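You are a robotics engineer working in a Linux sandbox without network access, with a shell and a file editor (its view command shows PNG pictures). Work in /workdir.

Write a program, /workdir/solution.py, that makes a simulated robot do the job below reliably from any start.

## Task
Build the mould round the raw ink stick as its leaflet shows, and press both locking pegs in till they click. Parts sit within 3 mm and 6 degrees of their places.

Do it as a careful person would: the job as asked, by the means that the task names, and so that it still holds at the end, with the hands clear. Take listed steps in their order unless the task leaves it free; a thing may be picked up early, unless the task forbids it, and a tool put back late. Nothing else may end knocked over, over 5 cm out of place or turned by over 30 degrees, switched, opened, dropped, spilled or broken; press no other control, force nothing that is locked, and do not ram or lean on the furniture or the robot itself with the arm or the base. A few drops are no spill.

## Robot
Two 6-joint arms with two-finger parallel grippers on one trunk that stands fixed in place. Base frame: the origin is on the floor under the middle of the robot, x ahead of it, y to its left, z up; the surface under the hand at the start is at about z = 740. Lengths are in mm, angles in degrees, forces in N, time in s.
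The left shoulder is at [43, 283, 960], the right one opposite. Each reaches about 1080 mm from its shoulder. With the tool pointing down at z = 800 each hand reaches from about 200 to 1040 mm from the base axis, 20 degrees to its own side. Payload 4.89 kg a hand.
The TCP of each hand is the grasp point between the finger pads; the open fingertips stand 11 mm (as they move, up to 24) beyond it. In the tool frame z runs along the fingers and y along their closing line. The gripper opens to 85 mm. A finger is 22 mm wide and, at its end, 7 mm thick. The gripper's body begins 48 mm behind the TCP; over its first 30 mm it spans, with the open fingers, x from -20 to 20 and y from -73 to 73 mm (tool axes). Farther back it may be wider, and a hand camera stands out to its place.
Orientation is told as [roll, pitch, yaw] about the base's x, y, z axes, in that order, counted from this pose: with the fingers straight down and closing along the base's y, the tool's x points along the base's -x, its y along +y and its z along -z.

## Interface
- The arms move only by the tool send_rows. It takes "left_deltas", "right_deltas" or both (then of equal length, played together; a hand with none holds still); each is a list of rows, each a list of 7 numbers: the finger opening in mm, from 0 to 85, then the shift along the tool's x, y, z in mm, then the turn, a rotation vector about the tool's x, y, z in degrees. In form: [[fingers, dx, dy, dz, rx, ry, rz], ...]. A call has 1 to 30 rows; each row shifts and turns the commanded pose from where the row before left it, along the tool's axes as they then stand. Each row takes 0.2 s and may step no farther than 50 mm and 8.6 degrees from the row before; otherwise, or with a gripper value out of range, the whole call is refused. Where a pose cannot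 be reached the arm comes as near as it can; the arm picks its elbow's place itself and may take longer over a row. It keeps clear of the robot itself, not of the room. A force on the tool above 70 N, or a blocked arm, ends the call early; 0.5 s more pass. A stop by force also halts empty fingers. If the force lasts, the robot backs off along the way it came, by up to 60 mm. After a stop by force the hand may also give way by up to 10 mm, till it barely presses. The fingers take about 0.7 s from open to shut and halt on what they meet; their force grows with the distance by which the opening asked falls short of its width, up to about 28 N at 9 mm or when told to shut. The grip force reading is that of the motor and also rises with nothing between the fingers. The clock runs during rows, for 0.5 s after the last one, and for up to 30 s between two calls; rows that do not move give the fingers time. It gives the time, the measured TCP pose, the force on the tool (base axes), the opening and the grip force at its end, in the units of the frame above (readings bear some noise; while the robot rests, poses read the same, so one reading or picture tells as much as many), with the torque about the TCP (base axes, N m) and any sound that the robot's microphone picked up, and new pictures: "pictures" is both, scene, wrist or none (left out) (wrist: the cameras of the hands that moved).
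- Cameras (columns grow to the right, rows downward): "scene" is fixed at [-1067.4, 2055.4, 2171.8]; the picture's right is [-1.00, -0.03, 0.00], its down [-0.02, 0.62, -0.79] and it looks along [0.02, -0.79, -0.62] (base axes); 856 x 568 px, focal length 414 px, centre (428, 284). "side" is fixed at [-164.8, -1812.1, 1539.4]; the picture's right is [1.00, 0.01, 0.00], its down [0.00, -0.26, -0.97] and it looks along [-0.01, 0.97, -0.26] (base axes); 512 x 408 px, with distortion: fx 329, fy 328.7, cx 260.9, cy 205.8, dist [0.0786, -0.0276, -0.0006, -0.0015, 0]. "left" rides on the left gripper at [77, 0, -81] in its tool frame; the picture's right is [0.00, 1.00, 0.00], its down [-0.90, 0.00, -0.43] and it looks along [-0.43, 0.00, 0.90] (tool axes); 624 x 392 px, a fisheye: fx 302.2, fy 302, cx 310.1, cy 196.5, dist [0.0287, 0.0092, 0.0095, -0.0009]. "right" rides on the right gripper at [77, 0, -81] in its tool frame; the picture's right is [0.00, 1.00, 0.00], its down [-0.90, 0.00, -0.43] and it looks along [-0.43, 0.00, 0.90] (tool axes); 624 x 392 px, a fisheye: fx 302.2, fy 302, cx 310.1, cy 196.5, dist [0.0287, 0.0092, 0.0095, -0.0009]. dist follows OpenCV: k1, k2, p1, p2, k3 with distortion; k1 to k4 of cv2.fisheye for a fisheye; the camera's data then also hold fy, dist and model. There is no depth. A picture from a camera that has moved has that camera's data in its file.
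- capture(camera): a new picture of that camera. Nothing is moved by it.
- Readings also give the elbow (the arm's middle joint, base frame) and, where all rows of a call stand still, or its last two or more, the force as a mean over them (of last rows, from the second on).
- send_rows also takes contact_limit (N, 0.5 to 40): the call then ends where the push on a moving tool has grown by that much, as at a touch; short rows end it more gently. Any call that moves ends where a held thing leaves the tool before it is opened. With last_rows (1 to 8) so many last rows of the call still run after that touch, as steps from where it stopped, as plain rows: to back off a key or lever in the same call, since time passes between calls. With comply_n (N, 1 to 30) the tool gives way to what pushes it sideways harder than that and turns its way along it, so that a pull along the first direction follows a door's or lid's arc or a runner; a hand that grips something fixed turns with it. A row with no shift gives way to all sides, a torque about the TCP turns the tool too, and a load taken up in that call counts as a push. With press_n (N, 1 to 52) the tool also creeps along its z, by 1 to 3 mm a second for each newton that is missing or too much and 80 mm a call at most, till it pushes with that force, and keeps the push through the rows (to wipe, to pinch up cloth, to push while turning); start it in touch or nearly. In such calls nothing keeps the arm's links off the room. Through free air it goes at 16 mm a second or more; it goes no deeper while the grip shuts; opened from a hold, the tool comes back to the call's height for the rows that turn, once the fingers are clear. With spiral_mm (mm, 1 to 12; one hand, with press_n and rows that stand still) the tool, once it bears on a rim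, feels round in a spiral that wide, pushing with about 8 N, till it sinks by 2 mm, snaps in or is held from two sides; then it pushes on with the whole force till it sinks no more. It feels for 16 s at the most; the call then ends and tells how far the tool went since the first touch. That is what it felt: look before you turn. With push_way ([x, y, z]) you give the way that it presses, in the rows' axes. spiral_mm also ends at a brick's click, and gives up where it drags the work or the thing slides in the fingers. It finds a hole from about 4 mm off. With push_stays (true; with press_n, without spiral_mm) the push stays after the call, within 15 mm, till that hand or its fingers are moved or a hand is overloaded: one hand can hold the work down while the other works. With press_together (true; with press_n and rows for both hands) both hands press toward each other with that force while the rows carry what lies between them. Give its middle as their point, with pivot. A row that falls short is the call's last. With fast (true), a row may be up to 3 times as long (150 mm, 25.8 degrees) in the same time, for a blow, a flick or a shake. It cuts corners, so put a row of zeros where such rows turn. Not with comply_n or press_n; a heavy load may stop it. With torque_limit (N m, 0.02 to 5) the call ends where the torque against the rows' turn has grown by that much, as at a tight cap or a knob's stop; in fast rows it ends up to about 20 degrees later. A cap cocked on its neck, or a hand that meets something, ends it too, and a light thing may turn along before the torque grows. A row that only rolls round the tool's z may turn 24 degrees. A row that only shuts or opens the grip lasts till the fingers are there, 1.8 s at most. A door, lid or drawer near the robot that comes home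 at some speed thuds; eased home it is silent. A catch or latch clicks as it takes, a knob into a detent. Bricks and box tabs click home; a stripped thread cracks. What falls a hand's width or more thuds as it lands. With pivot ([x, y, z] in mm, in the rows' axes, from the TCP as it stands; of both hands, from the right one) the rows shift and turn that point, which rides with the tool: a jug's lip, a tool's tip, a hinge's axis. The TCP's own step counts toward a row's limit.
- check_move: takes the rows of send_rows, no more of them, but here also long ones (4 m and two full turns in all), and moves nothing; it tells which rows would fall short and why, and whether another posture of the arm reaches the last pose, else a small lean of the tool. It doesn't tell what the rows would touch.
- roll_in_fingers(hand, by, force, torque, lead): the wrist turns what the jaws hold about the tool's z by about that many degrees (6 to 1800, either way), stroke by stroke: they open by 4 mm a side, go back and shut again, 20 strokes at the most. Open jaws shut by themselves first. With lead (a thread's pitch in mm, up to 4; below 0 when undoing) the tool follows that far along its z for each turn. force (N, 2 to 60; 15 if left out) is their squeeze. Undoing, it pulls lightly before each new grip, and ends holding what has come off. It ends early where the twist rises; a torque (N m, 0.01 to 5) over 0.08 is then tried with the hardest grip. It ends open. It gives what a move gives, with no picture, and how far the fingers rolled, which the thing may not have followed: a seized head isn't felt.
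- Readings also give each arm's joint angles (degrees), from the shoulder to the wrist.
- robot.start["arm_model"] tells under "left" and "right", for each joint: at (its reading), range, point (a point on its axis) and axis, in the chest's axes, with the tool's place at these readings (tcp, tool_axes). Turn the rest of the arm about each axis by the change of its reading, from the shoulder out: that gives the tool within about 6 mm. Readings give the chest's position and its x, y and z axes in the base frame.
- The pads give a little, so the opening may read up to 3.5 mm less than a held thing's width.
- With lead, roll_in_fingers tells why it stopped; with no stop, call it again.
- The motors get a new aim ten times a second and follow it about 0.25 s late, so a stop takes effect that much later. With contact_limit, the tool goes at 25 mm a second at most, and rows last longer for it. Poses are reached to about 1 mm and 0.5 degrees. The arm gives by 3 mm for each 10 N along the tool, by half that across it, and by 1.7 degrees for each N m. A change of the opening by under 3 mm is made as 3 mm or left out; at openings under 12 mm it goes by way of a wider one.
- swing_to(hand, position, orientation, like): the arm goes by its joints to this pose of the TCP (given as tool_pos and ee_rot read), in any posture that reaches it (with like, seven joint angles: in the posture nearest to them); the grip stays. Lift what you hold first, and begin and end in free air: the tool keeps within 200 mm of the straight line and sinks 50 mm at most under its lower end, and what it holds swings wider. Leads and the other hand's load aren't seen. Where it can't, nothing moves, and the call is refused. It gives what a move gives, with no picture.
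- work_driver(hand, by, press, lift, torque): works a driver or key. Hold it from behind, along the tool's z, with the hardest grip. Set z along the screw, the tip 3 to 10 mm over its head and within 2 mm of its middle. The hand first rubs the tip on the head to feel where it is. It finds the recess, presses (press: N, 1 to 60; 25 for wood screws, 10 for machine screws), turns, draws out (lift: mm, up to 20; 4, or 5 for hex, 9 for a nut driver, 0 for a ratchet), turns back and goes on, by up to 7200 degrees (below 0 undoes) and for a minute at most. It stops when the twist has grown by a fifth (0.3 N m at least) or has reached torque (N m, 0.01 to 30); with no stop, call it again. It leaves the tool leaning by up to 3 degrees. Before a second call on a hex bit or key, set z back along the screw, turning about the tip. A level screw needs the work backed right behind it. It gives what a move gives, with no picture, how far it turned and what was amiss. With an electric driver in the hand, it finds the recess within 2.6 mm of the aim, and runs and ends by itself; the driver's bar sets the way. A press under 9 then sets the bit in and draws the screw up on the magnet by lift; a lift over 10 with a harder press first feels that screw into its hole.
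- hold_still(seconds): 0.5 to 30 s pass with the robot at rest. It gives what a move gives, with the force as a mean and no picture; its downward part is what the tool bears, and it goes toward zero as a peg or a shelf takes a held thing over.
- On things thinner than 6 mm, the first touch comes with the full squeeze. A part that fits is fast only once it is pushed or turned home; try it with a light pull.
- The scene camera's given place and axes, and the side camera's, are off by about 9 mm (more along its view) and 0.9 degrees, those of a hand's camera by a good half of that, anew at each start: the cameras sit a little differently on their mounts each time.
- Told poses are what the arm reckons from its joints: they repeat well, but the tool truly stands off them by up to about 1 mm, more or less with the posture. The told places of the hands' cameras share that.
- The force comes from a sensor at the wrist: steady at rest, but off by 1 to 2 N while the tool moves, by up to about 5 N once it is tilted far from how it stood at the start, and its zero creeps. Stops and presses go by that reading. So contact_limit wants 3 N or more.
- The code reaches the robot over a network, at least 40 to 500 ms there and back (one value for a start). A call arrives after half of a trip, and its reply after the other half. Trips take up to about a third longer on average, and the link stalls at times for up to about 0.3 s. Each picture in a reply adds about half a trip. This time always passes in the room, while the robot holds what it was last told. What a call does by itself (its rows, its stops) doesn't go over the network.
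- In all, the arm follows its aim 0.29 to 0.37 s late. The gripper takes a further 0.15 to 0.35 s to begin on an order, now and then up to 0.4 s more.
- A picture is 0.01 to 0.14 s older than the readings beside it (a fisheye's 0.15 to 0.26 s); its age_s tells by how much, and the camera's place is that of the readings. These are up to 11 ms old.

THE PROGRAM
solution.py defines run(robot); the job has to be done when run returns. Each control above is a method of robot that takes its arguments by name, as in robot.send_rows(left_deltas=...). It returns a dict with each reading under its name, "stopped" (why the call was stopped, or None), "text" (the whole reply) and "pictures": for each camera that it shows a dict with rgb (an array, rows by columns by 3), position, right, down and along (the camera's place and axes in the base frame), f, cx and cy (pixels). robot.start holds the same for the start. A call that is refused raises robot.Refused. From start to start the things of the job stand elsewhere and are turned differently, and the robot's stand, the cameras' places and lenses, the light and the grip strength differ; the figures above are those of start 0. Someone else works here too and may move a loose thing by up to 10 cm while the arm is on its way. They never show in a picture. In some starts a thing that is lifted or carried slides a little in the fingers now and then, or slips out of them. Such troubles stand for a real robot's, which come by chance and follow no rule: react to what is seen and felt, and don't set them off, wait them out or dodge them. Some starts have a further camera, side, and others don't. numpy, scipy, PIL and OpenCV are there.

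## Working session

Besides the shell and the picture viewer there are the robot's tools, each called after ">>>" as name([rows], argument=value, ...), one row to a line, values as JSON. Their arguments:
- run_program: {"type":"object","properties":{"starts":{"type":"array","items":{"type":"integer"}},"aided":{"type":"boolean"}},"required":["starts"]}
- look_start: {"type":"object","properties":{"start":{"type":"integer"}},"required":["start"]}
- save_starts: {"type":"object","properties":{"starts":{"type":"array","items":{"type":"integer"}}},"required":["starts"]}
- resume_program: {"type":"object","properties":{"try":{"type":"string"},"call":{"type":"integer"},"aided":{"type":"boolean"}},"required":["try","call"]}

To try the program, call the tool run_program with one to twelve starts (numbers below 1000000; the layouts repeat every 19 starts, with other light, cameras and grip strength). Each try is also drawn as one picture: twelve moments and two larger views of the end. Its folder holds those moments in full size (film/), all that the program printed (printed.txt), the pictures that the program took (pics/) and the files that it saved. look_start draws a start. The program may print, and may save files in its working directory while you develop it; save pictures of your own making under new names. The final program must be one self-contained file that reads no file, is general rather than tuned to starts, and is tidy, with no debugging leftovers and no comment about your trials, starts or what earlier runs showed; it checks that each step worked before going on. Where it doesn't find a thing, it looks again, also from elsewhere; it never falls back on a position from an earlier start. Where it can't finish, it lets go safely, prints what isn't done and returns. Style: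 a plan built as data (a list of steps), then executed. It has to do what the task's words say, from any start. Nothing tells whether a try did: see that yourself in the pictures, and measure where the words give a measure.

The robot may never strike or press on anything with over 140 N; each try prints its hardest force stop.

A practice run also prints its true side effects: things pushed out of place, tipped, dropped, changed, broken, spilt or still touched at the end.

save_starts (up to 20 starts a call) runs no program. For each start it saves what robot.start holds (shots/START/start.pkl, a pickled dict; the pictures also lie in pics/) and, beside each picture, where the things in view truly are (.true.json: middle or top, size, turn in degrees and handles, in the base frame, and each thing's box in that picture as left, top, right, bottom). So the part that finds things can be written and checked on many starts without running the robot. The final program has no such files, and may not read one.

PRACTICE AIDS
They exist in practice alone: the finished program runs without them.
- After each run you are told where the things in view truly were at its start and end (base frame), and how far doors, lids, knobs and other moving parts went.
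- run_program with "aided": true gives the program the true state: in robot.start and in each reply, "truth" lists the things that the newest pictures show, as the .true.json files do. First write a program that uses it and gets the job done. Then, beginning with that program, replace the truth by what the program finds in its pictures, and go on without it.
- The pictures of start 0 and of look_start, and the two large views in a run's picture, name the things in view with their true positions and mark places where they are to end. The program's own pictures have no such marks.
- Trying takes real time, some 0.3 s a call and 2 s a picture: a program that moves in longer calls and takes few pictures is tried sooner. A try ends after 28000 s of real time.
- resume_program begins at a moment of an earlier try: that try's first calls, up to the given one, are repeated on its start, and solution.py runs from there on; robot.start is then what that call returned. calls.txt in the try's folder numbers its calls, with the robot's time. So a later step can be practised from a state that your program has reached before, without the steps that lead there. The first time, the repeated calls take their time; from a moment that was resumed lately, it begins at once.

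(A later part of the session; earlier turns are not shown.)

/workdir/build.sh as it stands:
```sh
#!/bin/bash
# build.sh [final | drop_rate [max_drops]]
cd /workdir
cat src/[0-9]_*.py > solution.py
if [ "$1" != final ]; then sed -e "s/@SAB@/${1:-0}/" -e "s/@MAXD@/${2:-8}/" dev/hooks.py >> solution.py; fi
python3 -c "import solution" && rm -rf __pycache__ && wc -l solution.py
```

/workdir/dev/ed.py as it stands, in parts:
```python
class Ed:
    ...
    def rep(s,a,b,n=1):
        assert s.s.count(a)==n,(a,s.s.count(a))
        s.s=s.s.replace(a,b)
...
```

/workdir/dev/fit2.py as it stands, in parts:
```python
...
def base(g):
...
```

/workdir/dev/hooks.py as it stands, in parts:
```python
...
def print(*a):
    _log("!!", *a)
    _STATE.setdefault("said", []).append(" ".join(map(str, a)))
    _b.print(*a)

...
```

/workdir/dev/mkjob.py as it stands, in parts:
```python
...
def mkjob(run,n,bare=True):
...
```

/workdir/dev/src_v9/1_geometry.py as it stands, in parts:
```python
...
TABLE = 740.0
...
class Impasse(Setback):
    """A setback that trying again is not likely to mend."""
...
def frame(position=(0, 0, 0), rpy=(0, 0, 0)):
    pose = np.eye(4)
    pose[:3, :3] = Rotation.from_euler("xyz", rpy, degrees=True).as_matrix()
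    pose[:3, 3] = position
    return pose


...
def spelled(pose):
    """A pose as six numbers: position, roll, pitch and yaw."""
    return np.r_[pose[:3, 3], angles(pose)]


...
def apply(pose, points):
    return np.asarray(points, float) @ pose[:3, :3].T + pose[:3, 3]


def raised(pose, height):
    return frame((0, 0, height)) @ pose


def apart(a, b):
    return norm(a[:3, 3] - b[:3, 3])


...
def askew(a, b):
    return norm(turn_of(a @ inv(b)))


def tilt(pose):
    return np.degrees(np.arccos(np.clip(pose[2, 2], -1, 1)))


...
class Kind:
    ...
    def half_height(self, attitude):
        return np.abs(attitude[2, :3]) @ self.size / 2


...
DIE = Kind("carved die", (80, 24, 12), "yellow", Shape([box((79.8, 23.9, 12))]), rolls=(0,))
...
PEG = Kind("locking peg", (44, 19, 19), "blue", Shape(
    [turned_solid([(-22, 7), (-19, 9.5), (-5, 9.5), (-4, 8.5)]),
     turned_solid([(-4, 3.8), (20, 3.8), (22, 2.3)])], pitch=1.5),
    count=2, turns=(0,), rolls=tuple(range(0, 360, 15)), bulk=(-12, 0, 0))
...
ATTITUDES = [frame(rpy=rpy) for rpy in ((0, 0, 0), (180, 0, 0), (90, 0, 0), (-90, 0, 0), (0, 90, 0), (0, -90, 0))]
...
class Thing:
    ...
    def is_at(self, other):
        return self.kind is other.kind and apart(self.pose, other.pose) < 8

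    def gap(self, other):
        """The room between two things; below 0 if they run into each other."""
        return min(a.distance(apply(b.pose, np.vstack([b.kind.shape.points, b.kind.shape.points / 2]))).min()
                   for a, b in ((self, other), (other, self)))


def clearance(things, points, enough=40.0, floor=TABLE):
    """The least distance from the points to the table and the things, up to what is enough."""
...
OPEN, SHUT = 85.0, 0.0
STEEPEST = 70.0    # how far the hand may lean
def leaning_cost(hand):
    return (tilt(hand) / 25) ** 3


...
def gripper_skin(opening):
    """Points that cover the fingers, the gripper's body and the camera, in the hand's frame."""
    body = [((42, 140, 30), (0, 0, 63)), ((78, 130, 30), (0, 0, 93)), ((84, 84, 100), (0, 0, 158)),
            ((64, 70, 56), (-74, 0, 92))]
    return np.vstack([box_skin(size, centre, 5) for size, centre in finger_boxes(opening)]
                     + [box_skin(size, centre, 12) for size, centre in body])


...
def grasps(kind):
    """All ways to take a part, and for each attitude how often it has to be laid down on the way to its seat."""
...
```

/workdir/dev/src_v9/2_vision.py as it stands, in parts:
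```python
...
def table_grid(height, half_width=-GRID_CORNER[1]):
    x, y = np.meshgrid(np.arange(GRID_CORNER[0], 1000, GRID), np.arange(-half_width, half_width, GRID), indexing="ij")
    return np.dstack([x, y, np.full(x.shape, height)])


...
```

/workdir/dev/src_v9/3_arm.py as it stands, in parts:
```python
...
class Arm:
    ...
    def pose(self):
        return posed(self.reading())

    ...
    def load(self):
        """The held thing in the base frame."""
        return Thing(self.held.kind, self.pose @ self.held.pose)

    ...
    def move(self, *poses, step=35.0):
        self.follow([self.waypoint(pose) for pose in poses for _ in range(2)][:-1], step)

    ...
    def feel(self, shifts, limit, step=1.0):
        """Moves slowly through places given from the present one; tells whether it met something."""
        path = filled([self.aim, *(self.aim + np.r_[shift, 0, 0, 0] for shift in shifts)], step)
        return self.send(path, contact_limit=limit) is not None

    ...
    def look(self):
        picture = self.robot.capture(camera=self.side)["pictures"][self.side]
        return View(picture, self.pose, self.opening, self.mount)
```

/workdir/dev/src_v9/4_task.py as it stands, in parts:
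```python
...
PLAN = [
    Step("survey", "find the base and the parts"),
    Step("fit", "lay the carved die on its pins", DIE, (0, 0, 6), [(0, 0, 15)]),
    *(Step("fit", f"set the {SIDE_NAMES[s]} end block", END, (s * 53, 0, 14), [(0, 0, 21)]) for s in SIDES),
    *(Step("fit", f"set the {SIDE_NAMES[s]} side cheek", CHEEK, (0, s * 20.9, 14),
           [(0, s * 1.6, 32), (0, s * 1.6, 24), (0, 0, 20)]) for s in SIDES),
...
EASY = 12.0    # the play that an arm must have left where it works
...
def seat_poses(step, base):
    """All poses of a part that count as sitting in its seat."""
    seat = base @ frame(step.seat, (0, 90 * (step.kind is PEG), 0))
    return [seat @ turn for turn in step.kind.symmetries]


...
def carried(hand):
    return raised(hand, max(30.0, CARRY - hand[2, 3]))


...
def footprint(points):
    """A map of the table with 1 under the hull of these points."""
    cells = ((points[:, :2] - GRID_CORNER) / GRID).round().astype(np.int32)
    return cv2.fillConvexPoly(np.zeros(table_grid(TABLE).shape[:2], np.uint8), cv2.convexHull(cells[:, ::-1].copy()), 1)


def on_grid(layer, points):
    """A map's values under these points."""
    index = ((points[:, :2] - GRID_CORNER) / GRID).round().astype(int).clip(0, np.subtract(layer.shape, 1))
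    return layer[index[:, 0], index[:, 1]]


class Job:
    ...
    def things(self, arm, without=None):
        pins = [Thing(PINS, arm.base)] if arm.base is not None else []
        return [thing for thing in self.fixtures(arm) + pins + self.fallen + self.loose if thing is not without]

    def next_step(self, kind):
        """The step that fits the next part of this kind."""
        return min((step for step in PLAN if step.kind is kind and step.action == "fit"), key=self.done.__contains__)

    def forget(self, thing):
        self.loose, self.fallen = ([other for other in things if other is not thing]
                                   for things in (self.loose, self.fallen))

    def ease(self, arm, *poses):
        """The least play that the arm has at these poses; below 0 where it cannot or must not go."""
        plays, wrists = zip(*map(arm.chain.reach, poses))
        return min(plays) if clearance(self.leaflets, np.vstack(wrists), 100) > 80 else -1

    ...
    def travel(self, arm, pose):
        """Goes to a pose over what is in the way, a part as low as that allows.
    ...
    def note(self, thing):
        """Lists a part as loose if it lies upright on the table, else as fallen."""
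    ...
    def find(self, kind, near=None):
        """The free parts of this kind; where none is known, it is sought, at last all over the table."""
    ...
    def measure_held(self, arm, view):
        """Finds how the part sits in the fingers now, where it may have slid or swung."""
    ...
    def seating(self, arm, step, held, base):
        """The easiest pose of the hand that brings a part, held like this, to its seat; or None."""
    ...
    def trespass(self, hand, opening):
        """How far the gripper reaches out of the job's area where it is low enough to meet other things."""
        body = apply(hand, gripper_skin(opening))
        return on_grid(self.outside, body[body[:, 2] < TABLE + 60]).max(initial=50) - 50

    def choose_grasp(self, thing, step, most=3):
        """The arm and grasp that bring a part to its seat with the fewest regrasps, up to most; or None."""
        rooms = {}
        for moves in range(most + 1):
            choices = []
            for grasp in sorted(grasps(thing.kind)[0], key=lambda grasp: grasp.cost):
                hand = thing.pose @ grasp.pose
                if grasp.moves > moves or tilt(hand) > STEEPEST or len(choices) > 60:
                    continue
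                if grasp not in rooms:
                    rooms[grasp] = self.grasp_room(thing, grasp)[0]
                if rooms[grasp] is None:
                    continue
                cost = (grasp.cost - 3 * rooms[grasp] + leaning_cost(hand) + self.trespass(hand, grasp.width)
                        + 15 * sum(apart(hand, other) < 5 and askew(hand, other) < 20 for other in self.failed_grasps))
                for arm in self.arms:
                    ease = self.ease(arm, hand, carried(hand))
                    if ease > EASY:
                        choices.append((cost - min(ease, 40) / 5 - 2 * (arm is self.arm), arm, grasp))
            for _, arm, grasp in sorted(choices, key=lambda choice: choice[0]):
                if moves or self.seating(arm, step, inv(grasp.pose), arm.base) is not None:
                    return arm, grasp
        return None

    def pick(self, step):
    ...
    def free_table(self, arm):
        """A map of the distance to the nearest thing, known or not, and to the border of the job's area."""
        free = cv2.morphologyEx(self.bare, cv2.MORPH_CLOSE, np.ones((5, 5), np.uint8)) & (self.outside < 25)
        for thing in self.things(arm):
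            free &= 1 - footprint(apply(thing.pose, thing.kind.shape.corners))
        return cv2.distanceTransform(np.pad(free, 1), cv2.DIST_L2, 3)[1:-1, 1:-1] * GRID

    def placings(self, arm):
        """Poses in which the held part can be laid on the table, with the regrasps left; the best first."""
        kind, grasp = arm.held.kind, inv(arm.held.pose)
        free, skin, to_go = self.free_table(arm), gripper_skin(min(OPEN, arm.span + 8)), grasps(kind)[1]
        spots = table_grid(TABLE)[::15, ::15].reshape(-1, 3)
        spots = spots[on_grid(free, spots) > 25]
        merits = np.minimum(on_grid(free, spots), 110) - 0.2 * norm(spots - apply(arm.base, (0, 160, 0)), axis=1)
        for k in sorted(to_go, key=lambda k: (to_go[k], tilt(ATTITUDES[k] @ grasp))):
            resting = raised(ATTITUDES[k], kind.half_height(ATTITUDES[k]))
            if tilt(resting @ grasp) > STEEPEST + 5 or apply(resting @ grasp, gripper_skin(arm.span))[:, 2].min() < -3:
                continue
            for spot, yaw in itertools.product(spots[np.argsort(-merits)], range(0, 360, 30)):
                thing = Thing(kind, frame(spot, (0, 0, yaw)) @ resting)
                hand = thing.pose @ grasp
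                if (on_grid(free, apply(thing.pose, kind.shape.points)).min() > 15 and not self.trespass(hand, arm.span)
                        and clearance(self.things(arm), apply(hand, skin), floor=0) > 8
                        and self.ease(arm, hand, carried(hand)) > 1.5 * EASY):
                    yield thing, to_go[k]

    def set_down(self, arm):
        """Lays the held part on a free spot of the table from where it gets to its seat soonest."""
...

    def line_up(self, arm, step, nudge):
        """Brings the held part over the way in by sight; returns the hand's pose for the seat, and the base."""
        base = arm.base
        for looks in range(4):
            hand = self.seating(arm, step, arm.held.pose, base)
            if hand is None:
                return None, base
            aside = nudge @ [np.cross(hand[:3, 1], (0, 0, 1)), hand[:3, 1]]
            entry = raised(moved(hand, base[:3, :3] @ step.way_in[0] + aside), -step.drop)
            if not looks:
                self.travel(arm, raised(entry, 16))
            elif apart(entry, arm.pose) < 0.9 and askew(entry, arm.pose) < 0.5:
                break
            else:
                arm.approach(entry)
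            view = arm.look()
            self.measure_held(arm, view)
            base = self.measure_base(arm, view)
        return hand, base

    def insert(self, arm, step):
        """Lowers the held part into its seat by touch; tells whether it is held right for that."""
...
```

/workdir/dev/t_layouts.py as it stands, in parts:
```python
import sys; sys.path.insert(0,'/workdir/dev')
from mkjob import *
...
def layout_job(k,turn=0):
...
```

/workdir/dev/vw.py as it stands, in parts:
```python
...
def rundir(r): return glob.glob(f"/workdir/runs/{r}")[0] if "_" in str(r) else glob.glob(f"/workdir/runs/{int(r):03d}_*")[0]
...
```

```bash
cd /workdir && cat dev/load.py && cat > dev/t_90013.py <<'EOF'
import sys,time; sys.path.insert(0,'/workdir/dev')
from t_layouts import *
job=layout_job(10); step=S.PLAN[1]
print(S.spelled(job.arm.base), S.spelled(job.leaflets[0].pose))
job.forget(job.find(S.DIE)[0])
for roll in (90,-90):
    th=S.Thing(S.DIE,S.frame((600,-120,752),(roll,0,-30))); job.fallen=[th]
    t=time.time(); arm,g=job.choose_grasp(th,step); print(roll,arm.side,S.spelled(th.pose@g.pose).round(),g.width,g.moves,g.rests,round(g.cost),'t',round(time.time()-t,1))
    job.fallen=[]; job.arm=arm; arm.held=S.Thing(S.DIE,np.linalg.inv(g.pose)); arm.span=g.width-1
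    t=time.time(); pl=list(S.itertools.islice(job.placings(arm),30)); print([(S.spelled(p.pose).round().tolist(),m) for p,m in pl[:4]],round(time.time()-t,1))
    free=job.free_table(arm); spots=S.table_grid(S.TABLE)[::15,::15].reshape(-1,3); spots=spots[S.on_grid(free,spots)>25]
    resting=S.raised(S.ATTITUDES[0],6); cnt=np.zeros(5,int); skin=S.gripper_skin(85)
    print('tilt',S.tilt(resting@g.pose),'low',S.apply(resting@g.pose,S.gripper_skin(arm.span))[:,2].min(),len(spots))
    for spot in spots:
        for yaw in range(0,360,30):
            thing=S.Thing(S.DIE,S.frame(spot,(0,0,yaw))@resting); hand=thing.pose@g.pose
            a=S.on_grid(free,S.apply(thing.pose,S.DIE.shape.points)).min()>15; b=a and not job.trespass(hand,arm.span)
            c=b and S.clearance(job.things(arm),S.apply(hand,skin),floor=0)>8; d=c and job.ease(arm,hand,S.carried(hand))>18
            cnt+=[1,a,b,c,d]
    print(cnt); arm.held=None
print(S.grasps(S.DIE)[1])
EOF
python3 dev/t_90013.py
```

```text
import glob, sys
def load(upto=9):
    ns={'__name__':'sol'}
    import types
    m=types.ModuleType('sol'); sys.modules['sol']=m
    for f in sorted(glob.glob('/workdir/src/[0-9]_*.py')):
        if int(f.split('/')[-1][0])<=upto:
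            exec(compile(open(f).read(),f,'exec'),m.__dict__)
    return m
NAMES={'carved die':'DIE','end block':'END','side cheek':'CHEEK','raw ink stick':'INK','red pressing block':'RED','mould yoke':'YOKE','blue locking peg':'PEG','peg holder':'HOLDER'}
[747. -50. 760.   0.  -0.  90.] [842. -50. 740.   0.  -0.  90.]
90 right [ 594. -131.  764.    0.  -25.   60.] 80.0 1 [0, 2] 41 t 0.6
[([570.0, -150.0, 746.0, 0.0, -0.0, -30.0], 0), ([600.0, -120.0, 752.0, 90.0, -0.0, 150.0], 1), ([600.0, -120.0, 752.0, 90.0, -0.0, 180.0], 1), ([600.0, -120.0, 752.0, 90.0, -0.0, -150.0], 1)] 0.7
tilt 65.0 low 2.8753239749195014 65
[780 252 121   1   1]
-90 left [ 606. -109.  764.    0.  -25. -120.] 80.0 1 [0, 3] 41 t 0.1
[([600.0, -120.0, 752.0, -90.0, -0.0, 0.0], 1), ([600.0, -120.0, 752.0, -90.0, -0.0, 30.0], 1), ([600.0, -120.0, 752.0, -90.0, -0.0, 150.0], 1), ([600.0, -120.0, 752.0, -90.0, -0.0, -30.0], 1)] 0.6
tilt 65.0 low 2.8753239749195014 65
[780 252 121   1   0]
{0: 0, 1: 2, 2: 1, 3: 1, 4: 1, 5: 1}
```

```bash
cd /workdir && cat > dev/t_regrasp.py <<'EOF'
"""t_regrasp.py seed N [kinds]: planning only. A part lies anyhow on the table; does it get to its seat?"""
import sys,time,collections; sys.path.insert(0,'/workdir/dev')
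from t_layouts import *
seed,N=int(sys.argv[1]),int(sys.argv[2]); only=sys.argv[3].split(',') if len(sys.argv)>3 else None
pick=[int(x) for x in sys.argv[4].split(',')] if len(sys.argv)>4 else range(N)
fits=[s for s in S.PLAN if s.action=='fit']
def case(i):
    rng=np.random.default_rng([seed,i]); k=int(rng.integers(19)); job=layout_job(k)
    steps=[s for s in fits if not only or s.kind.name.split()[-1] in only]
    step=steps[rng.integers(len(steps))]
    for s in fits[:fits.index(step)]:
        job.forget(job.find(s.kind)[0]); job.seated[s]=S.Thing(s.kind,S.seat_poses(s,np.eye(4))[0]); job.done.add(s)
    old=job.find(step.kind)[0]; job.forget(old); kind=step.kind
    while True:
        a=int(rng.choice([0,1,2,3] if kind is S.PEG else [1,2,3,2,3,4] if kind is S.DIE else [2,3,4] if kind is S.END else [2,3,2,3,2,3,4]))
        share=rng.choice([0,0,rng.random()]); xy=old.pose[:2,3]*(1-share)+job.arm.base[:2,3]*share+rng.normal(0,20,2)
        th=S.Thing(kind,S.frame((*xy,740+kind.half_height(S.ATTITUDES[a])),(0,0,rng.uniform(0,360)))@S.ATTITUDES[a])
        if min(th.gap(o) for o in job.things(job.arm))>8: break
    job.note(th)
    job.loose=[t for t in job.loose if t.kind is not kind or t.is_at(th) or S.apart(t.pose,th.pose)>0]
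    return k,job,step,a,(job.fallen+job.loose[::-1])[0]
def simulate(job,step,thing):
    trace=[]
    for arm in job.arms:
        arm.move=arm.feel=arm.look=lambda *a,**k:None
    job.travel=job.measure_held=lambda *a:None
    def let_go(arm): arm.held=None
    job.let_go=let_go
    for i in range(6):
        choice=job.choose_grasp(thing,step)
        if not choice: return 'nograsp',trace
        arm,g=choice; job.forget(thing); job.arm=arm
        trace.append(f'{arm.side[0]} w{g.width:.0f} m{g.moves} tilt{S.tilt(thing.pose@g.pose):.0f}')
        arm.held,arm.span=S.Thing(step.kind,np.linalg.inv(g.pose)),g.width-1
        if job.seating(arm,step,arm.held.pose,arm.base) is not None: return i,trace
        known=job.fallen+job.loose
        try: job.set_down(arm)
        except S.Impasse: return 'noroom',trace
        thing=next(t for t in job.fallen+job.loose if t not in known)
        trace.append(f'-> tilt{S.tilt(thing.pose@g.pose):.0f}')
    return 'loop',trace
tally=collections.defaultdict(collections.Counter); times=[]
for i in pick:
    k,job,step,a,th=case(i); t=time.time(); res,trace=simulate(job,step,th); times.append(time.time()-t)
    tally[step.kind.name,('up','over','side','side','end')[a]][res]+=1
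    if isinstance(res,str) or len(sys.argv)>4: print(i,'layout',k,step.kind.name,'att',a,S.spelled(th.pose)[[0,1,5]].round(),res,trace[:8],round(times[-1],1),flush=True)
for key in sorted(tally): print(key,dict(tally[key]))
print('failed',sum(n for c in tally.values() for r,n in c.items() if isinstance(r,str)),'of',len(times),'time mean %.1f max %.1f'%(np.mean(times),np.max(times)))
EOF
export OMP_NUM_THREADS=1 OPENBLAS_NUM_THREADS=1
(timeout 560 python3 dev/t_regrasp.py 1 60 die > /tmp/a.txt 2>&1 &) ; timeout 560 python3 dev/t_regrasp.py 2 120 > /tmp/b.txt 2>&1; sleep 5; cut -c1-200 /tmp/a.txt; cut -c1-200 /tmp/b.txt
```

```text
1 layout 9 carved die att 2 [574. 311.   7.] loop ['r w80 m1 tilt25', '-> tilt25', 'r w80 m1 tilt25', '-> tilt25', 'r w80 m1 tilt25', '-> tilt25', 'r w80 m1 tilt25', '-> tilt25'] 5.5
4 layout 11 carved die att 3 [565. 152.  -3.] loop ['r w80 m1 tilt25', '-> tilt25', 'r w80 m1 tilt25', '-> tilt25', 'r w80 m1 tilt25', '-> tilt25', 'r w80 m1 tilt25', '-> tilt25'] 3.6
6 layout 13 carved die att 3 [ 607.  386. -156.] loop ['l w80 m1 tilt25', '-> tilt25', 'l w80 m1 tilt25', '-> tilt25', 'l w80 m1 tilt25', '-> tilt25', 'l w80 m1 tilt25', '-> tilt25'] 5.2
7 layout 14 carved die att 3 [539. 358.  95.] loop ['r w80 m1 tilt25', '-> tilt25', 'r w80 m1 tilt25', '-> tilt25', 'r w80 m1 tilt25', '-> tilt25', 'r w80 m1 tilt25', '-> tilt25'] 5.1
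9 layout 5 carved die att 3 [525. 220. 177.] loop ['r w80 m1 tilt25', '-> tilt25', 'r w80 m1 tilt25', '-> tilt25', 'r w80 m1 tilt25', '-> tilt25', 'r w80 m1 tilt25', '-> tilt25'] 4.2
10 layout 3 carved die att 3 [654. 340. 107.] loop ['r w80 m1 tilt25', '-> tilt25', 'r w80 m1 tilt25', '-> tilt25', 'r w80 m1 tilt25', '-> tilt25', 'r w80 m1 tilt25', '-> tilt25'] 4.2
15 layout 4 carved die att 2 [783. 251. -67.] loop ['r w80 m1 tilt25', '-> tilt25', 'r w80 m1 tilt25', '-> tilt25', 'r w80 m1 tilt25', '-> tilt25', 'r w80 m1 tilt25', '-> tilt25'] 4.1
16 layout 11 carved die att 3 [ 565.  136. -150.] loop ['r w80 m1 tilt25', '-> tilt25', 'r w80 m1 tilt25', '-> tilt25', 'r w80 m1 tilt25', '-> tilt25', 'r w80 m1 tilt25', '-> tilt25'] 3.5
17 layout 13 carved die att 3 [595. 361. 130.] loop ['r w80 m1 tilt25', '-> tilt25', 'r w80 m1 tilt25', '-> tilt25', 'r w80 m1 tilt25', '-> tilt25', 'r w80 m1 tilt25', '-> tilt25'] 6.0
19 layout 2 carved die att 3 [598. 215. 158.] loop ['r w80 m1 tilt25', '-> tilt25', 'r w80 m1 tilt25', '-> tilt25', 'r w80 m1 tilt25', '-> tilt25', 'r w80 m1 tilt25', '-> tilt25'] 5.7
20 layout 6 carved die att 2 [651. 311. 179.] loop ['l w80 m1 tilt25', '-> tilt25', 'l w80 m1 tilt25', '-> tilt25', 'l w80 m1 tilt25', '-> tilt25', 'l w80 m1 tilt25', '-> tilt25'] 2.9
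21 layout 11 carved die att 3 [606. 132.  64.] loop ['r w80 m1 tilt25', '-> tilt25', 'r w80 m1 tilt25', '-> tilt25', 'r w80 m1 tilt25', '-> tilt25', 'r w80 m1 tilt25', '-> tilt25'] 3.5
23 layout 0 carved die att 3 [734. 281. 175.] loop ['l w12 m2 tilt0', '-> tilt0', 'l w80 m1 tilt25', '-> tilt25', 'l w80 m1 tilt25', '-> tilt25', 'l w80 m1 tilt25', '-> tilt25'] 4.9
24 layout 0 carved die att 2 [741. 239. -57.] loop ['r w80 m1 tilt25', '-> tilt25', 'r w80 m1 tilt25', '-> tilt25', 'r w80 m1 tilt25', '-> tilt25', 'r w80 m1 tilt25', '-> tilt25'] 4.9
26 layout 15 carved die att 2 [559. 151. 157.] loop ['l w80 m1 tilt25', '-> tilt25', 'l w80 m1 tilt25', '-> tilt25', 'l w80 m1 tilt25', '-> tilt25', 'l w80 m1 tilt25', '-> tilt25'] 4.0
28 layout 11 carved die att 2 [549. 110. 125.] loop ['l w80 m1 tilt25', '-> tilt25', 'l w80 m1 tilt25', '-> tilt25', 'l w80 m1 tilt25', '-> tilt25', 'l w80 m1 tilt25', '-> tilt25'] 5.0
31 layout 13 carved die att 2 [ 614.  386. -101.] loop ['l w80 m1 tilt25', '-> tilt25', 'l w80 m1 tilt25', '-> tilt25', 'l w80 m1 tilt25', '-> tilt25', 'l w80 m1 tilt25', '-> tilt25'] 5.0
32 layout 11 carved die att 2 [556. 117.  40.] loop ['r w12 m2 tilt0', '-> tilt0', 'r w80 m1 tilt25', '-> tilt25', 'r w80 m1 tilt25', '-> tilt25', 'r w80 m1 tilt25', '-> tilt25'] 4.0
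33 layout 7 carved die att 3 [559. 171.  92.] loop ['r w80 m1 tilt25', '-> tilt25', 'r w80 m1 tilt25', '-> tilt25', 'r w80 m1 tilt25', '-> tilt25', 'r w80 m1 tilt25', '-> tilt25'] 4.5
34 layout 5 carved die att 2 [560. 201. 173.] loop ['l w80 m1 tilt25', '-> tilt25', 'l w80 m1 tilt25', '-> tilt25', 'l w80 m1 tilt25', '-> tilt25', 'l w80 m1 tilt25', '-> tilt25'] 3.6
35 layout 4 carved die att 2 [792. 240. -49.] loop ['l w12 m2 tilt0', '-> tilt0', 'l w80 m1 tilt25', '-> tilt25', 'l w80 m1 tilt25', '-> tilt25', 'l w80 m1 tilt25', '-> tilt25'] 4.6
37 layout 2 carved die att 3 [613. 222.  83.] loop ['r w80 m1 tilt25', '-> tilt25', 'r w80 m1 tilt25', '-> tilt25', 'r w80 m1 tilt25', '-> tilt25', 'r w80 m1 tilt25', '-> tilt25'] 5.8
38 layout 6 carved die att 2 [ 696.  317. -116.] loop ['l w80 m1 tilt25', '-> tilt25', 'l w80 m1 tilt25', '-> tilt25', 'l w80 m1 tilt25', '-> tilt25', 'l w80 m1 tilt25', '-> tilt25'] 3.3
40 layout 12 carved die att 2 [609. -89.  48.] loop ['r w12 m2 tilt0', '-> tilt0', 'r w80 m1 tilt25', '-> tilt25', 'r w80 m1 tilt25', '-> tilt25', 'r w80 m1 tilt25', '-> tilt25'] 5.5
43 layout 7 carved die att 2 [607. 138. -88.] loop ['r w80 m1 tilt25', '-> tilt25', 'r w80 m1 tilt25', '-> tilt25', 'r w80 m1 tilt25', '-> tilt25', 'r w80 m1 tilt25', '-> tilt25'] 4.7
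45 layout 2 carved die att 2 [592. 170.   4.] loop ['r w80 m1 tilt25', '-> tilt25', 'r w80 m1 tilt25', '-> tilt25', 'r w80 m1 tilt25', '-> tilt25', 'r w80 m1 tilt25', '-> tilt25'] 6.0
47 layout 17 carved die att 2 [961. 200. -27.] loop ['l w12 m2 tilt25', '-> tilt25', 'r w80 m1 tilt25', '-> tilt25', 'r w80 m1 tilt25', '-> tilt25', 'r w80 m1 tilt25', '-> tilt25'] 7.1
48 layout 9 carved die att 2 [578. 281. -33.] loop ['r w80 m1 tilt25', '-> tilt25', 'r w80 m1 tilt25', '-> tilt25', 'r w80 m1 tilt25', '-> tilt25', 'r w80 m1 tilt25', '-> tilt25'] 6.8
51 layout 14 carved die att 1 [551. 325. 141.] loop ['r w24 m2 tilt25', '-> tilt65', 'r w24 m1 tilt25', '-> tilt25', 'r w24 m1 tilt25', '-> tilt25', 'r w24 m1 tilt25', '-> tilt25'] 7.6
53 layout 17 carved die att 2 [958. 243. 152.] loop ['l w12 m2 tilt0', '-> tilt0', 'r w80 m1 tilt25', '-> tilt25', 'r w80 m1 tilt25', '-> tilt25', 'r w80 m1 tilt25', '-> tilt25'] 5.2
57 layout 4 carved die att 3 [ 774.  264. -132.] loop ['l w12 m2 tilt0', '-> tilt0', 'l w80 m1 tilt25', '-> tilt25', 'l w80 m1 tilt25', '-> tilt25', 'l w80 m1 tilt25', '-> tilt25'] 4.6
('carved die', 'end') {1: 11}
('carved die', 'over') {2: 6, 4: 1, 3: 1, 'loop': 1}
('carved die', 'side') {1: 10, 'loop': 30}
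failed 31 of 60 time mean 3.6 max 7.6
4 layout 15 ink stick att 3 [ 585.  386. -137.] loop ['l w77 m1 tilt25', '-> tilt25', 'l w77 m1 tilt25', '-> tilt25', 'l w77 m1 tilt25', '-> tilt25', 'l w77 m1 tilt25', '-> tilt25'] 5.7
18 layout 6 carved die att 1 [ 680.  309. -142.] loop ['l w24 m2 tilt25', '-> tilt65', 'l w24 m1 tilt25', '-> tilt25', 'l w24 m1 tilt25', '-> tilt25', 'l w24 m1 tilt25', '-> tilt25'] 4.9
19 layout 17 ink stick att 3 [646. 157. 145.] loop ['r w77 m1 tilt25', '-> tilt25', 'r w77 m1 tilt25', '-> tilt25', 'r w77 m1 tilt25', '-> tilt25', 'r w77 m1 tilt25', '-> tilt25'] 6.7
21 layout 3 pressing block att 3 [735. 225. 173.] loop ['l w80 m1 tilt25', '-> tilt25', 'l w80 m1 tilt25', '-> tilt25', 'l w80 m1 tilt25', '-> tilt25', 'l w80 m1 tilt25', '-> tilt25'] 12.3
30 layout 5 pressing block att 2 [790. 212. 133.] loop ['r w80 m1 tilt25', '-> tilt25', 'r w80 m1 tilt25', '-> tilt25', 'r w80 m1 tilt25', '-> tilt25', 'r w80 m1 tilt25', '-> tilt25'] 10.6
41 layout 11 ink stick att 2 [519. -82. -78.] loop ['l w77 m1 tilt25', '-> tilt25', 'l w77 m1 tilt25', '-> tilt25', 'l w77 m1 tilt25', '-> tilt25', 'l w77 m1 tilt25', '-> tilt25'] 11.2
52 layout 2 carved die att 3 [ 628.  186. -116.] loop ['r w12 m2 tilt0', '-> tilt0', 'r w80 m1 tilt25', '-> tilt25', 'r w80 m1 tilt25', '-> tilt25', 'r w80 m1 tilt25', '-> tilt25'] 5.9
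54 layout 9 carved die att 4 [585. 308. 141.] loop ['l w24 m1 tilt25', '-> tilt25', 'l w24 m1 tilt25', '-> tilt25', 'l w24 m1 tilt25', '-> tilt25', 'l w24 m1 tilt25', '-> tilt25'] 5.0
55 layout 8 pressing block att 2 [ 729.  158. -109.] loop ['r w80 m1 tilt25', '-> tilt25', 'r w80 m1 tilt25', '-> tilt25', 'r w80 m1 tilt25', '-> tilt25', 'r w80 m1 tilt25', '-> tilt25'] 12.5
69 layout 15 pressing block att 2 [ 772.  356. -148.] loop ['l w80 m1 tilt25', '-> tilt25', 'l w80 m1 tilt25', '-> tilt25', 'l w80 m1 tilt25', '-> tilt25', 'l w80 m1 tilt25', '-> tilt25'] 9.8
70 layout 2 ink stick att 2 [533. 305. 178.] loop ['r w77 m1 tilt25', '-> tilt25', 'r w77 m1 tilt25', '-> tilt25', 'r w77 m1 tilt25', '-> tilt25', 'r w77 m1 tilt25', '-> tilt25'] 7.8
87 layout 14 pressing block att 2 [ 506.   50. -159.] loop ['r w80 m1 tilt25', '-> tilt25', 'r w80 m1 tilt25', '-> tilt25', 'r w80 m1 tilt25', '-> tilt25', 'r w80 m1 tilt25', '-> tilt25'] 13.6
('carved die', 'end') {'loop': 1, 1: 2}
('carved die', 'over') {'loop': 1, 3: 1}
('carved die', 'side') {1: 2, 'loop': 1}
('end block', 'end') {1: 8, 2: 1}
('end block', 'side') {1: 22, 2: 3}
('ink stick', 'end') {1: 3}
('ink stick', 'side') {'loop': 4, 1: 5, 2: 1}
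('locking peg', 'over') {1: 2, 0: 2}
('locking peg', 'side') {1: 7, 0: 5}
('locking peg', 'up') {1: 4, 0: 3}
('pressing block', 'end') {1: 3}
('pressing block', 'side') {'loop': 5, 1: 5}
('side cheek', 'end') {1: 5}
('side cheek', 'side') {2: 12}
('yoke', 'end') {1: 3}
('yoke', 'side') {2: 9}
failed 12 of 120 time mean 3.3 max 13.6
```

```bash
cd /workdir && cat dev/ed.py; python3 - <<'EOF'
import re
p='/workdir/src/1_geometry.py'; s=open(p).read()
s+='''

def ways_to_lay(kind, grasp, span):
    """Ways to lay down a part that is held like this: the regrasps left, its pose at rest, and the hand's pose.

    To spare the hand a steep lean, a block may be set on an edge from which it tips onto its face.
    """
    ways = []
    for k, to_go in grasps(kind)[1].items():
        height = kind.half_height(ATTITUDES[k])
        resting = raised(ATTITUDES[k], height)
        hand = resting @ grasp
        towards_wrist = frame(rpy=(0, 0, 90 * round(np.degrees(np.arctan2(hand[1, 2], hand[0, 2])) / 90)))
        half_width = np.abs(towards_wrist[:3, 0] @ resting[:3, :3]) @ kind.size / 2
        edge = towards_wrist @ frame((-half_width, 0, 0))
        for tip in (0,) if kind is PEG or abs(hand[2, 1]) > 0.3 else (0, 15, 30):
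            on_edge = edge @ frame(rpy=(0, -tip, 0)) @ inv(edge)
            settles = tip < np.degrees(np.arctan2(half_width, height)) - 20 and (on_edge @ resting)[2, 3] < height + 12
            if ((settles or not tip) and tilt(on_edge @ hand) < STEEPEST + 5
                    and apply(on_edge @ hand, gripper_skin(span))[:, 2].min() > -3):
                ways.append((to_go, leaning_cost(on_edge @ hand) + tip / 8, resting, on_edge @ hand))
    return [(to_go, resting, hand) for to_go, _, resting, hand in sorted(ways, key=lambda way: way[:2])]
'''
open(p,'w').write(s)
p='/workdir/src/4_task.py'; s=open(p).read()
a=s.index('    def placings(self, arm):'); b=s.index('    def line_up(')
s=s[:a]+'''    def placings(self, arm, free, kind, grasp, span, most=3):
        """Free places for a part that is held like this, the best first, with no more than most regrasps left.

        Each is the part as it will lie, the hand's pose, and the regrasps left.
        """
        skin, things = gripper_skin(min(OPEN, span + 8)), self.things(arm)
        spots = table_grid(TABLE)[::15, ::15].reshape(-1, 3)
        spots = spots[on_grid(free, spots) > 25]
        merits = np.minimum(on_grid(free, spots), 110) - 0.2 * norm(spots - apply(arm.base, (0, 160, 0)), axis=1)
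        places = [frame(spot, (0, 0, yaw)) for spot in spots[np.argsort(-merits)] for yaw in range(0, 360, 30)]
        for (to_go, resting, holding), place in itertools.product(ways_to_lay(kind, grasp, span), places):
            if to_go > most:
                break
            pose, hand = place @ resting, place @ holding
            if (on_grid(free, apply(pose, kind.shape.points)).min() > 15 and not self.trespass(hand, span)
                    and clearance(things, apply(hand, skin), floor=0) > 8
                    and self.ease(arm, hand, carried(hand)) > 1.5 * EASY):
                yield Thing(kind, pose), hand, to_go

    def set_down(self, arm):
        """Lays the held part on a free spot of the table from where it gets to its seat soonest."""
        step, planned = self.next_step(arm.held.kind), arm.held.pose
        placings = list(itertools.islice(self.placings(arm, self.free_table(arm), step.kind, inv(planned), arm.span), 30))
        if not placings:
            raise Impasse(f"there is no room to lay the {step.kind.name} down")
        thing, hand, _ = next((way for way in placings if self.choose_grasp(way[0], step, way[2])), placings[0])
        self.travel(arm, raised(hand, 35))
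        self.measure_held(arm, arm.look())
        arm.move(raised(hand @ planned @ inv(arm.held.pose), 20))
        arm.feel([(0, 0, -22)], limit=5)
        self.let_go(arm)
        self.note(thing)

'''+s[b:]
open(p,'w').write(s)
EOF
sed -i "s/        trace.append(f'-> tilt{S.tilt(thing.pose@g.pose):.0f}')/        trace.append(f'-> tilt{S.tilt(thing.pose@g.pose):.0f}\/{S.tilt(last[0]):.0f}')/; s/    job.travel=job.measure_held=lambda \*a:None/    last=[0]; job.measure_held=lambda *a:None; job.travel=lambda arm,p: last.__setitem__(0,p)/" dev/t_regrasp.py
export OMP_NUM_THREADS=1 OPENBLAS_NUM_THREADS=1
(timeout 560 python3 dev/t_regrasp.py 1 60 die > /tmp/a.txt 2>&1 &) ; timeout 560 python3 dev/t_regrasp.py 2 120 > /tmp/b.txt 2>&1; sleep 5; cut -c1-220 /tmp/a.txt; cut -c1-220 /tmp/b.txt
```

```text
class Ed:
    def __init__(s,p): s.p='/workdir/'+p; s.s=open(s.p).read()
    def __enter__(s): return s.rep
    def rep(s,a,b,n=1):
        assert s.s.count(a)==n,(a,s.s.count(a))
        s.s=s.s.replace(a,b)
    def __exit__(s,t,v,tb):
        if t is None: open(s.p,'w').write(s.s)
('carved die', 'end') {1: 11}
('carved die', 'over') {2: 8, 3: 1}
('carved die', 'side') {1: 33, 2: 7}
failed 0 of 60 time mean 1.9 max 6.9
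('carved die', 'end') {1: 3}
('carved die', 'over') {2: 2}
('carved die', 'side') {1: 2, 2: 1}
('end block', 'end') {1: 8, 2: 1}
('end block', 'side') {1: 24, 2: 1}
('ink stick', 'end') {1: 3}
('ink stick', 'side') {1: 9, 2: 1}
('locking peg', 'over') {1: 2, 0: 2}
('locking peg', 'side') {1: 7, 0: 5}
('locking peg', 'up') {1: 4, 0: 3}
('pressing block', 'end') {1: 3}
('pressing block', 'side') {1: 10}
('side cheek', 'end') {1: 5}
('side cheek', 'side') {2: 12}
('yoke', 'end') {1: 3}
('yoke', 'side') {2: 9}
failed 0 of 120 time mean 2.3 max 7.3
```

```bash
cd /workdir && export OMP_NUM_THREADS=1 OPENBLAS_NUM_THREADS=1
(timeout 570 python3 dev/t_regrasp.py 3 220 die,stick,block > /tmp/a.txt 2>&1 &) ; timeout 570 python3 dev/t_regrasp.py 4 200 > /tmp/b.txt 2>&1; sleep 3; cut -c1-260 /tmp/a.txt; cut -c1-260 /tmp/b.txt
```

```text
(no output)
```

```bash
cd /workdir && export OMP_NUM_THREADS=1 OPENBLAS_NUM_THREADS=1
python3 dev/t_regrasp.py 3 220 die,stick,block > /tmp/a.txt 2>&1 & 
python3 dev/t_regrasp.py 4 200 > /tmp/b.txt 2>&1; wait; cut -c1-260 /tmp/a.txt; cut -c1-260 /tmp/b.txt
```

```text
Still running in the background as job /tmp/bash_jobs.1000/e6fbe7740f55 (pid 11716).
```

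```bash
ps aux | grep t_regrasp | head; cat /tmp/a.txt /tmp/b.txt
```

```text
agent    12044  0.0  0.0   4320  2668 ?        S    09:20   0:00 grep t_regrasp
```

```bash
kill -ABRT 11718 11719 2>/dev/null; sleep 1; cd /workdir; python3 - <<'EOF'
import sys; sys.path.insert(0,'/workdir/dev')
from ed import Ed
with Ed('dev/t_regrasp.py') as rep:
    rep("import sys,time,collections;","import sys,time,collections,faulthandler;")
    rep("    k,job,step,a,th=case(i);","    faulthandler.dump_traceback_later(90,exit=True); print(i,end=' ',file=sys.stderr,flush=True)\n    k,job,step,a,th=case(i);")
EOF
export OMP_NUM_THREADS=1 OPENBLAS_NUM_THREADS=1
timeout 570 python3 dev/t_regrasp.py 3 220 die,stick,block > /tmp/a.txt 2>&1 & 
timeout 570 python3 dev/t_regrasp.py 4 200 > /tmp/b.txt 2>&1; wait; tail -c 1500 /tmp/a.txt; tail -c 1500 /tmp/b.txt
```

```text
0 1 2 3 4 5 6 7 8 9 10 11 12 13 14 15 16 17 18 19 20 21 22 23 Timeout (0:01:30)!
Thread 0x00007f8d32145780 (most recent call first):
  File "/workdir/src/1_geometry.py", line 247 in <genexpr>
  File "/workdir/src/1_geometry.py", line 247 in gap
  File "/workdir/dev/t_regrasp.py", line 18 in <genexpr>
  File "/workdir/dev/t_regrasp.py", line 18 in case
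  File "/workdir/dev/t_regrasp.py", line 45 in <module>
0 1 2 3 4 5 6 7 8 9 10 11 12 13 14 15 16 17 18 19 20 21 22 23 24 25 26 27 28 29 30 31 32 33 34 35 36 37 38 39 40 41 42 43 44 45 46 47 48 49 50 51 52 53 54 55 56 57 58 59 60 61 62 63 64 65 66 67 68 69 70 71 72 73 74 75 76 77 78 79 80 81 82 83 84 85 86 87 88 89 90 91 92 93 94 95 96 97 98 99 100 101 102 103 104 105 106 107 108 109 110 111 112 113 114 115 116 117 118 119 120 121 122 123 124 125 126 127 128 129 130 131 132 133 134 135 136 137 138 139 140 141 142 143 144 145 146 147 148 149 150 151 152 153 154 155 156 157 158 159 160 161 162 163 164 165 166 167 168 169 170 171 172 173 174 175 176 177 
```

```bash
cd /workdir; python3 - <<'EOF'
import sys; sys.path.insert(0,'/workdir/dev')
from ed import Ed
with Ed('dev/t_regrasp.py') as rep:
    rep("    while True:\n        a=","    for tries in range(301):\n        if tries==300: return case(i+100000)\n        a=")
    rep("; print(i,end=' ',file=sys.stderr,flush=True)","\n    if time.time()-T0>540: break")
    rep("faulthandler.dump_traceback_later(90,","faulthandler.dump_traceback_later(200,")
    rep("tally=collections","T0=time.time(); tally=collections")
EOF
export OMP_NUM_THREADS=1 OPENBLAS_NUM_THREADS=1
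python3 dev/t_regrasp.py 3 300 die,stick,block > /tmp/a.txt 2>&1 & 
python3 dev/t_regrasp.py 5 300 > /tmp/b.txt 2>&1; wait; cut -c1-260 /tmp/a.txt /tmp/b.txt
```

```text
84 layout 17 carved die att 3 [959. 213.  59.] nograsp [] 6.5
('carved die', 'end') {1: 7, 2: 1}
('carved die', 'over') {2: 8, 3: 1}
('carved die', 'side') {1: 38, 2: 8, 'nograsp': 1}
('end block', 'end') {1: 36, 2: 2}
('end block', 'side') {1: 56, 2: 4}
('ink stick', 'end') {1: 9}
('ink stick', 'side') {1: 46, 2: 1}
('pressing block', 'end') {1: 9}
('pressing block', 'side') {1: 39}
failed 1 of 266 time mean 2.0 max 7.3
94 layout 12 locking peg att 1 [774.  -1.  58.] nograsp [] 1.4
('carved die', 'end') {1: 3}
('carved die', 'over') {2: 3}
('carved die', 'side') {1: 11, 2: 1}
('end block', 'end') {1: 11}
('end block', 'side') {1: 22, 2: 3}
('ink stick', 'end') {1: 3}
('ink stick', 'side') {1: 20, 2: 1}
('locking peg', 'over') {1: 10, 0: 8, 'nograsp': 1}
('locking peg', 'side') {1: 9, 0: 4}
('locking peg', 'up') {0: 13, 1: 3}
('pressing block', 'end') {1: 7}
('pressing block', 'side') {1: 15}
('side cheek', 'end') {1: 11}
('side cheek', 'side') {2: 33}
('yoke', 'end') {1: 3}
('yoke', 'side') {2: 14}
failed 1 of 209 time mean 2.5 max 11.3
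```

```bash
cd /workdir; python3 - <<'EOF'
import sys; sys.path.insert(0,'/workdir/dev')
from ed import Ed
with Ed('src/4_task.py') as rep:
    rep("    def placings(self, arm, free, kind, grasp, span, most=3):","    def placings(self, arm, kind, grasp, span, most=3):")
    rep("        skin, things = gripper_skin(min(OPEN, span + 8)), self.things(arm)\n","        free, skin, things = self.free_table(arm), gripper_skin(min(OPEN, span + 8)), self.things(arm)\n")
    rep("self.placings(arm, self.free_table(arm), step.kind,","self.placings(arm, step.kind,")
with Ed('dev/t_regrasp.py') as rep:
    rep("job=layout_job(k)","job=real_job(k)")
    rep("def case(i):",'''import copy
CACHE={}
def real_job(k):
    st=next(s for s in range(200,219) if s%19==k); run=f'{"019" if st<210 else "020"}_start{st}'
    if k not in CACHE:
        n=next(n for n in range(10,40) if pickle.load(open(f'{rundir(run)}/v{n:03d}.pkl','rb'))['loose'])
        CACHE[k]=mkjob(run,n)[0]
    job=copy.copy(CACHE[k]); job.arms=[copy.copy(a) for a in job.arms]; job.arm=job.arms[1]
    job.loose,job.fallen,job.seated,job.done,job.bare=list(job.loose),[],{},set(),job.bare.copy()
    return job
def take(job,t):
    job.forget(t); job.bare|=cv2.dilate(S.footprint(S.apply(t.pose,t.kind.shape.corners)),np.ones((21,21),np.uint8))
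def case(i):''')
    rep("        job.forget(job.find(s.kind)[0]); job.seated","        if not any(t.kind is s.kind for t in job.loose): return case(i+100000)\n        take(job,job.find(s.kind)[0]); job.seated")
    rep("    old=job.find(step.kind)[0]; job.forget(old);","    if not any(t.kind is step.kind for t in job.loose): return case(i+100000)\n    old=job.find(step.kind)[0]; take(job,old);")
    rep("arm,g=choice; job.forget(thing);","arm,g=choice; take(job,thing);")
EOF
export OMP_NUM_THREADS=1 OPENBLAS_NUM_THREADS=1
python3 dev/t_regrasp.py 6 300 die,die,stick > /tmp/a.txt 2>&1 & 
python3 dev/t_regrasp.py 7 300 > /tmp/b.txt 2>&1; wait; cut -c1-260 /tmp/a.txt /tmp/b.txt
```

```text
167 layout 10 carved die att 1 [ 639.  346. -126.] loop ['l w80 m2 tilt25', '-> tilt25/25', 'l w24 m2 tilt25', '-> tilt25/25', 'l w24 m2 tilt25', '-> tilt25/25', 'l w24 m2 tilt25', '-> tilt25/25'] 10.2
213 layout 17 carved die att 1 [959. 229. -96.] nograsp [] 1.4
('carved die', 'end') {1: 25, 2: 1}
('carved die', 'over') {2: 17, 3: 1, 'loop': 1, 'nograsp': 1}
('carved die', 'side') {1: 85, 2: 15}
('ink stick', 'end') {1: 19}
('ink stick', 'side') {1: 108, 2: 10}
failed 2 of 283 time mean 1.7 max 10.2
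('carved die', 'end') {1: 4, 2: 1}
('carved die', 'over') {2: 4}
('carved die', 'side') {1: 11, 2: 2}
('end block', 'end') {1: 14, 2: 1}
('end block', 'side') {1: 24, 2: 2}
('ink stick', 'end') {1: 1}
('ink stick', 'side') {1: 15}
('locking peg', 'over') {0: 2, 1: 2}
('locking peg', 'side') {0: 10, 1: 14}
('locking peg', 'up') {0: 5, 1: 7}
('pressing block', 'end') {1: 3}
('pressing block', 'side') {1: 21}
('side cheek', 'end') {1: 14}
('side cheek', 'side') {2: 28}
('yoke', 'end') {1: 4}
('yoke', 'side') {2: 12}
failed 0 of 201 time mean 2.4 max 8.0
```

```bash
cd /workdir; python3 - <<'EOF'
import sys; sys.path.insert(0,'/workdir/dev')
from ed import Ed
with Ed('src/4_task.py') as rep:
    rep('''            for _, arm, grasp in sorted(choices, key=lambda choice: choice[0]):
                if moves or self.seating(arm, step, inv(grasp.pose), arm.base) is not None:
                    return arm, grasp
        return None
''','''            dead_ends = []
            for _, arm, grasp in sorted(choices, key=lambda choice: choice[0]):
                if not moves:
                    if self.seating(arm, step, inv(grasp.pose), arm.base) is not None:
                        return arm, grasp
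                elif not any(arm is tried and askew(grasp.pose, pose) < 5 for tried, pose in dead_ends):
                    if any(self.placings(arm, thing.kind, grasp.pose, grasp.width, moves - 1)):
                        return arm, grasp
                    dead_ends.append((arm, grasp.pose))
        return None
''')
EOF
export OMP_NUM_THREADS=1 OPENBLAS_NUM_THREADS=1
python3 dev/t_regrasp.py 6 300 die,die,stick 167 | cut -c1-300
python3 dev/t_regrasp.py 8 300 die > /tmp/a.txt 2>&1 & 
python3 dev/t_regrasp.py 9 300 > /tmp/b.txt 2>&1; wait; cut -c1-260 /tmp/a.txt /tmp/b.txt
```

```text
167 layout 10 carved die att 1 [ 639.  346. -126.] 2 ['r w24 m2 tilt25', '-> tilt65/65', 'r w24 m1 tilt65', '-> tilt25/25', 'r w24 m0 tilt0'] 3.5
('carved die', 'over') {2: 1}
failed 0 of 1 time mean 3.5 max 3.5
('carved die', 'end') {1: 60, 2: 4}
('carved die', 'over') {2: 33, 3: 2}
('carved die', 'side') {1: 117, 2: 37}
failed 0 of 253 time mean 2.0 max 7.7
('carved die', 'end') {1: 2}
('carved die', 'over') {2: 1}
('carved die', 'side') {1: 9, 2: 1}
('end block', 'end') {1: 5}
('end block', 'side') {1: 31, 2: 1}
('ink stick', 'end') {1: 5}
('ink stick', 'side') {1: 16, 2: 1}
('locking peg', 'over') {0: 5, 1: 4}
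('locking peg', 'side') {1: 9, 0: 16}
('locking peg', 'up') {1: 5, 0: 9}
('pressing block', 'end') {1: 4}
('pressing block', 'side') {1: 16}
('side cheek', 'end') {1: 10}
('side cheek', 'side') {2: 29}
('yoke', 'end') {1: 14}
('yoke', 'side') {2: 16}
failed 0 of 209 time mean 2.4 max 8.8
```

```bash
cd /workdir; cp -r src dev/src_v10; ./build.sh 0; awk 'length>120' src/*.py
```

```text
1869 solution.py
```

>>> run_program(starts=[90013])

```text
start 90013: the program ran to its end; ended at 703 s after 266 calls; force stops 0; side effects: none; picture: runs/051_start90013/film.png
truly, at the start (base frame, mm): carved die middle [669.0, 306.0, 746.0], turned -65.0 degrees; end block middle [613.0, 189.0, 754.0], turned 26.0 degrees; side cheek middle [549.0, -241.0, 754.0], turned -81.0 degrees; end block middle [701.0, 200.0, 754.0], turned -3.0 degrees; side cheek middle [759.0, -229.0, 754.0], turned -18.0 degrees; raw ink stick middle [576.0, 25.0, 746.0], turned -133.0 degrees; red pressing block middle [766.0, 315.0, 749.0], turned 38.0 degrees; mould yoke middle [658.0, 51.0, 746.0], turned -93.0 degrees; blue locking peg middle [790.0, -302.0, 749.0], turned -94.0 degrees; blue locking peg middle [610.0, -340.0, 749.0], turned -170.0 degrees; peg holder middle [617.0, -248.0, 756.0], turned -90.0 degrees; brass brush cap middle [670.0, 435.0, 761.0], turned -90.0 degrees; pocket brush middle [589.0, 485.0, 752.0], turned 0.0 degrees; cork stopper middle [747.0, 437.0, 751.0], turned -90.0 degrees; brush rest middle [590.0, 500.0, 746.0], turned -90.0 degrees; white mixing dish middle [670.0, 512.0, 749.0], turned -90.0 degrees
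truly, at the end (base frame, mm): carved die middle [747.0, -50.0, 766.0], turned -90.0 degrees; end block middle [747.0, 3.0, 774.0], turned -179.0 degrees; side cheek middle [768.0, -49.0, 774.0], turned -90.0 degrees; end block middle [747.0, -103.0, 774.0], turned 0.0 degrees; side cheek middle [727.0, -50.0, 774.0], turned 90.0 degrees; red pressing block middle [748.0, -49.0, 793.0], turned -90.0 degrees; mould yoke middle [747.0, -49.0, 809.0], turned -90.0 degrees; blue locking peg middle [747.0, -133.0, 811.0], turned 154.0 degrees; blue locking peg middle [747.0, 33.0, 811.0], turned -178.0 degrees; brass brush cap middle [670.0, 435.0, 761.0], turned -90.0 degrees; white mixing dish middle [670.0, 512.0, 749.0], turned -90.0 degrees; blue-bound cane middle [575.0, -755.0, 755.0], turned -179.0 degrees; white-bound cane middle [621.0, -755.0, 755.0], turned -179.0 degrees; peg holder middle [617.0, -248.0, 756.0], turned -90.0 degrees; cane rest middle [642.0, -755.0, 746.0], turned -90.0 degrees; teal water pot middle [747.0, 515.0, 761.0], turned -90.0 degrees
put in the ink stick: the ink stick slipped from the fingers
```

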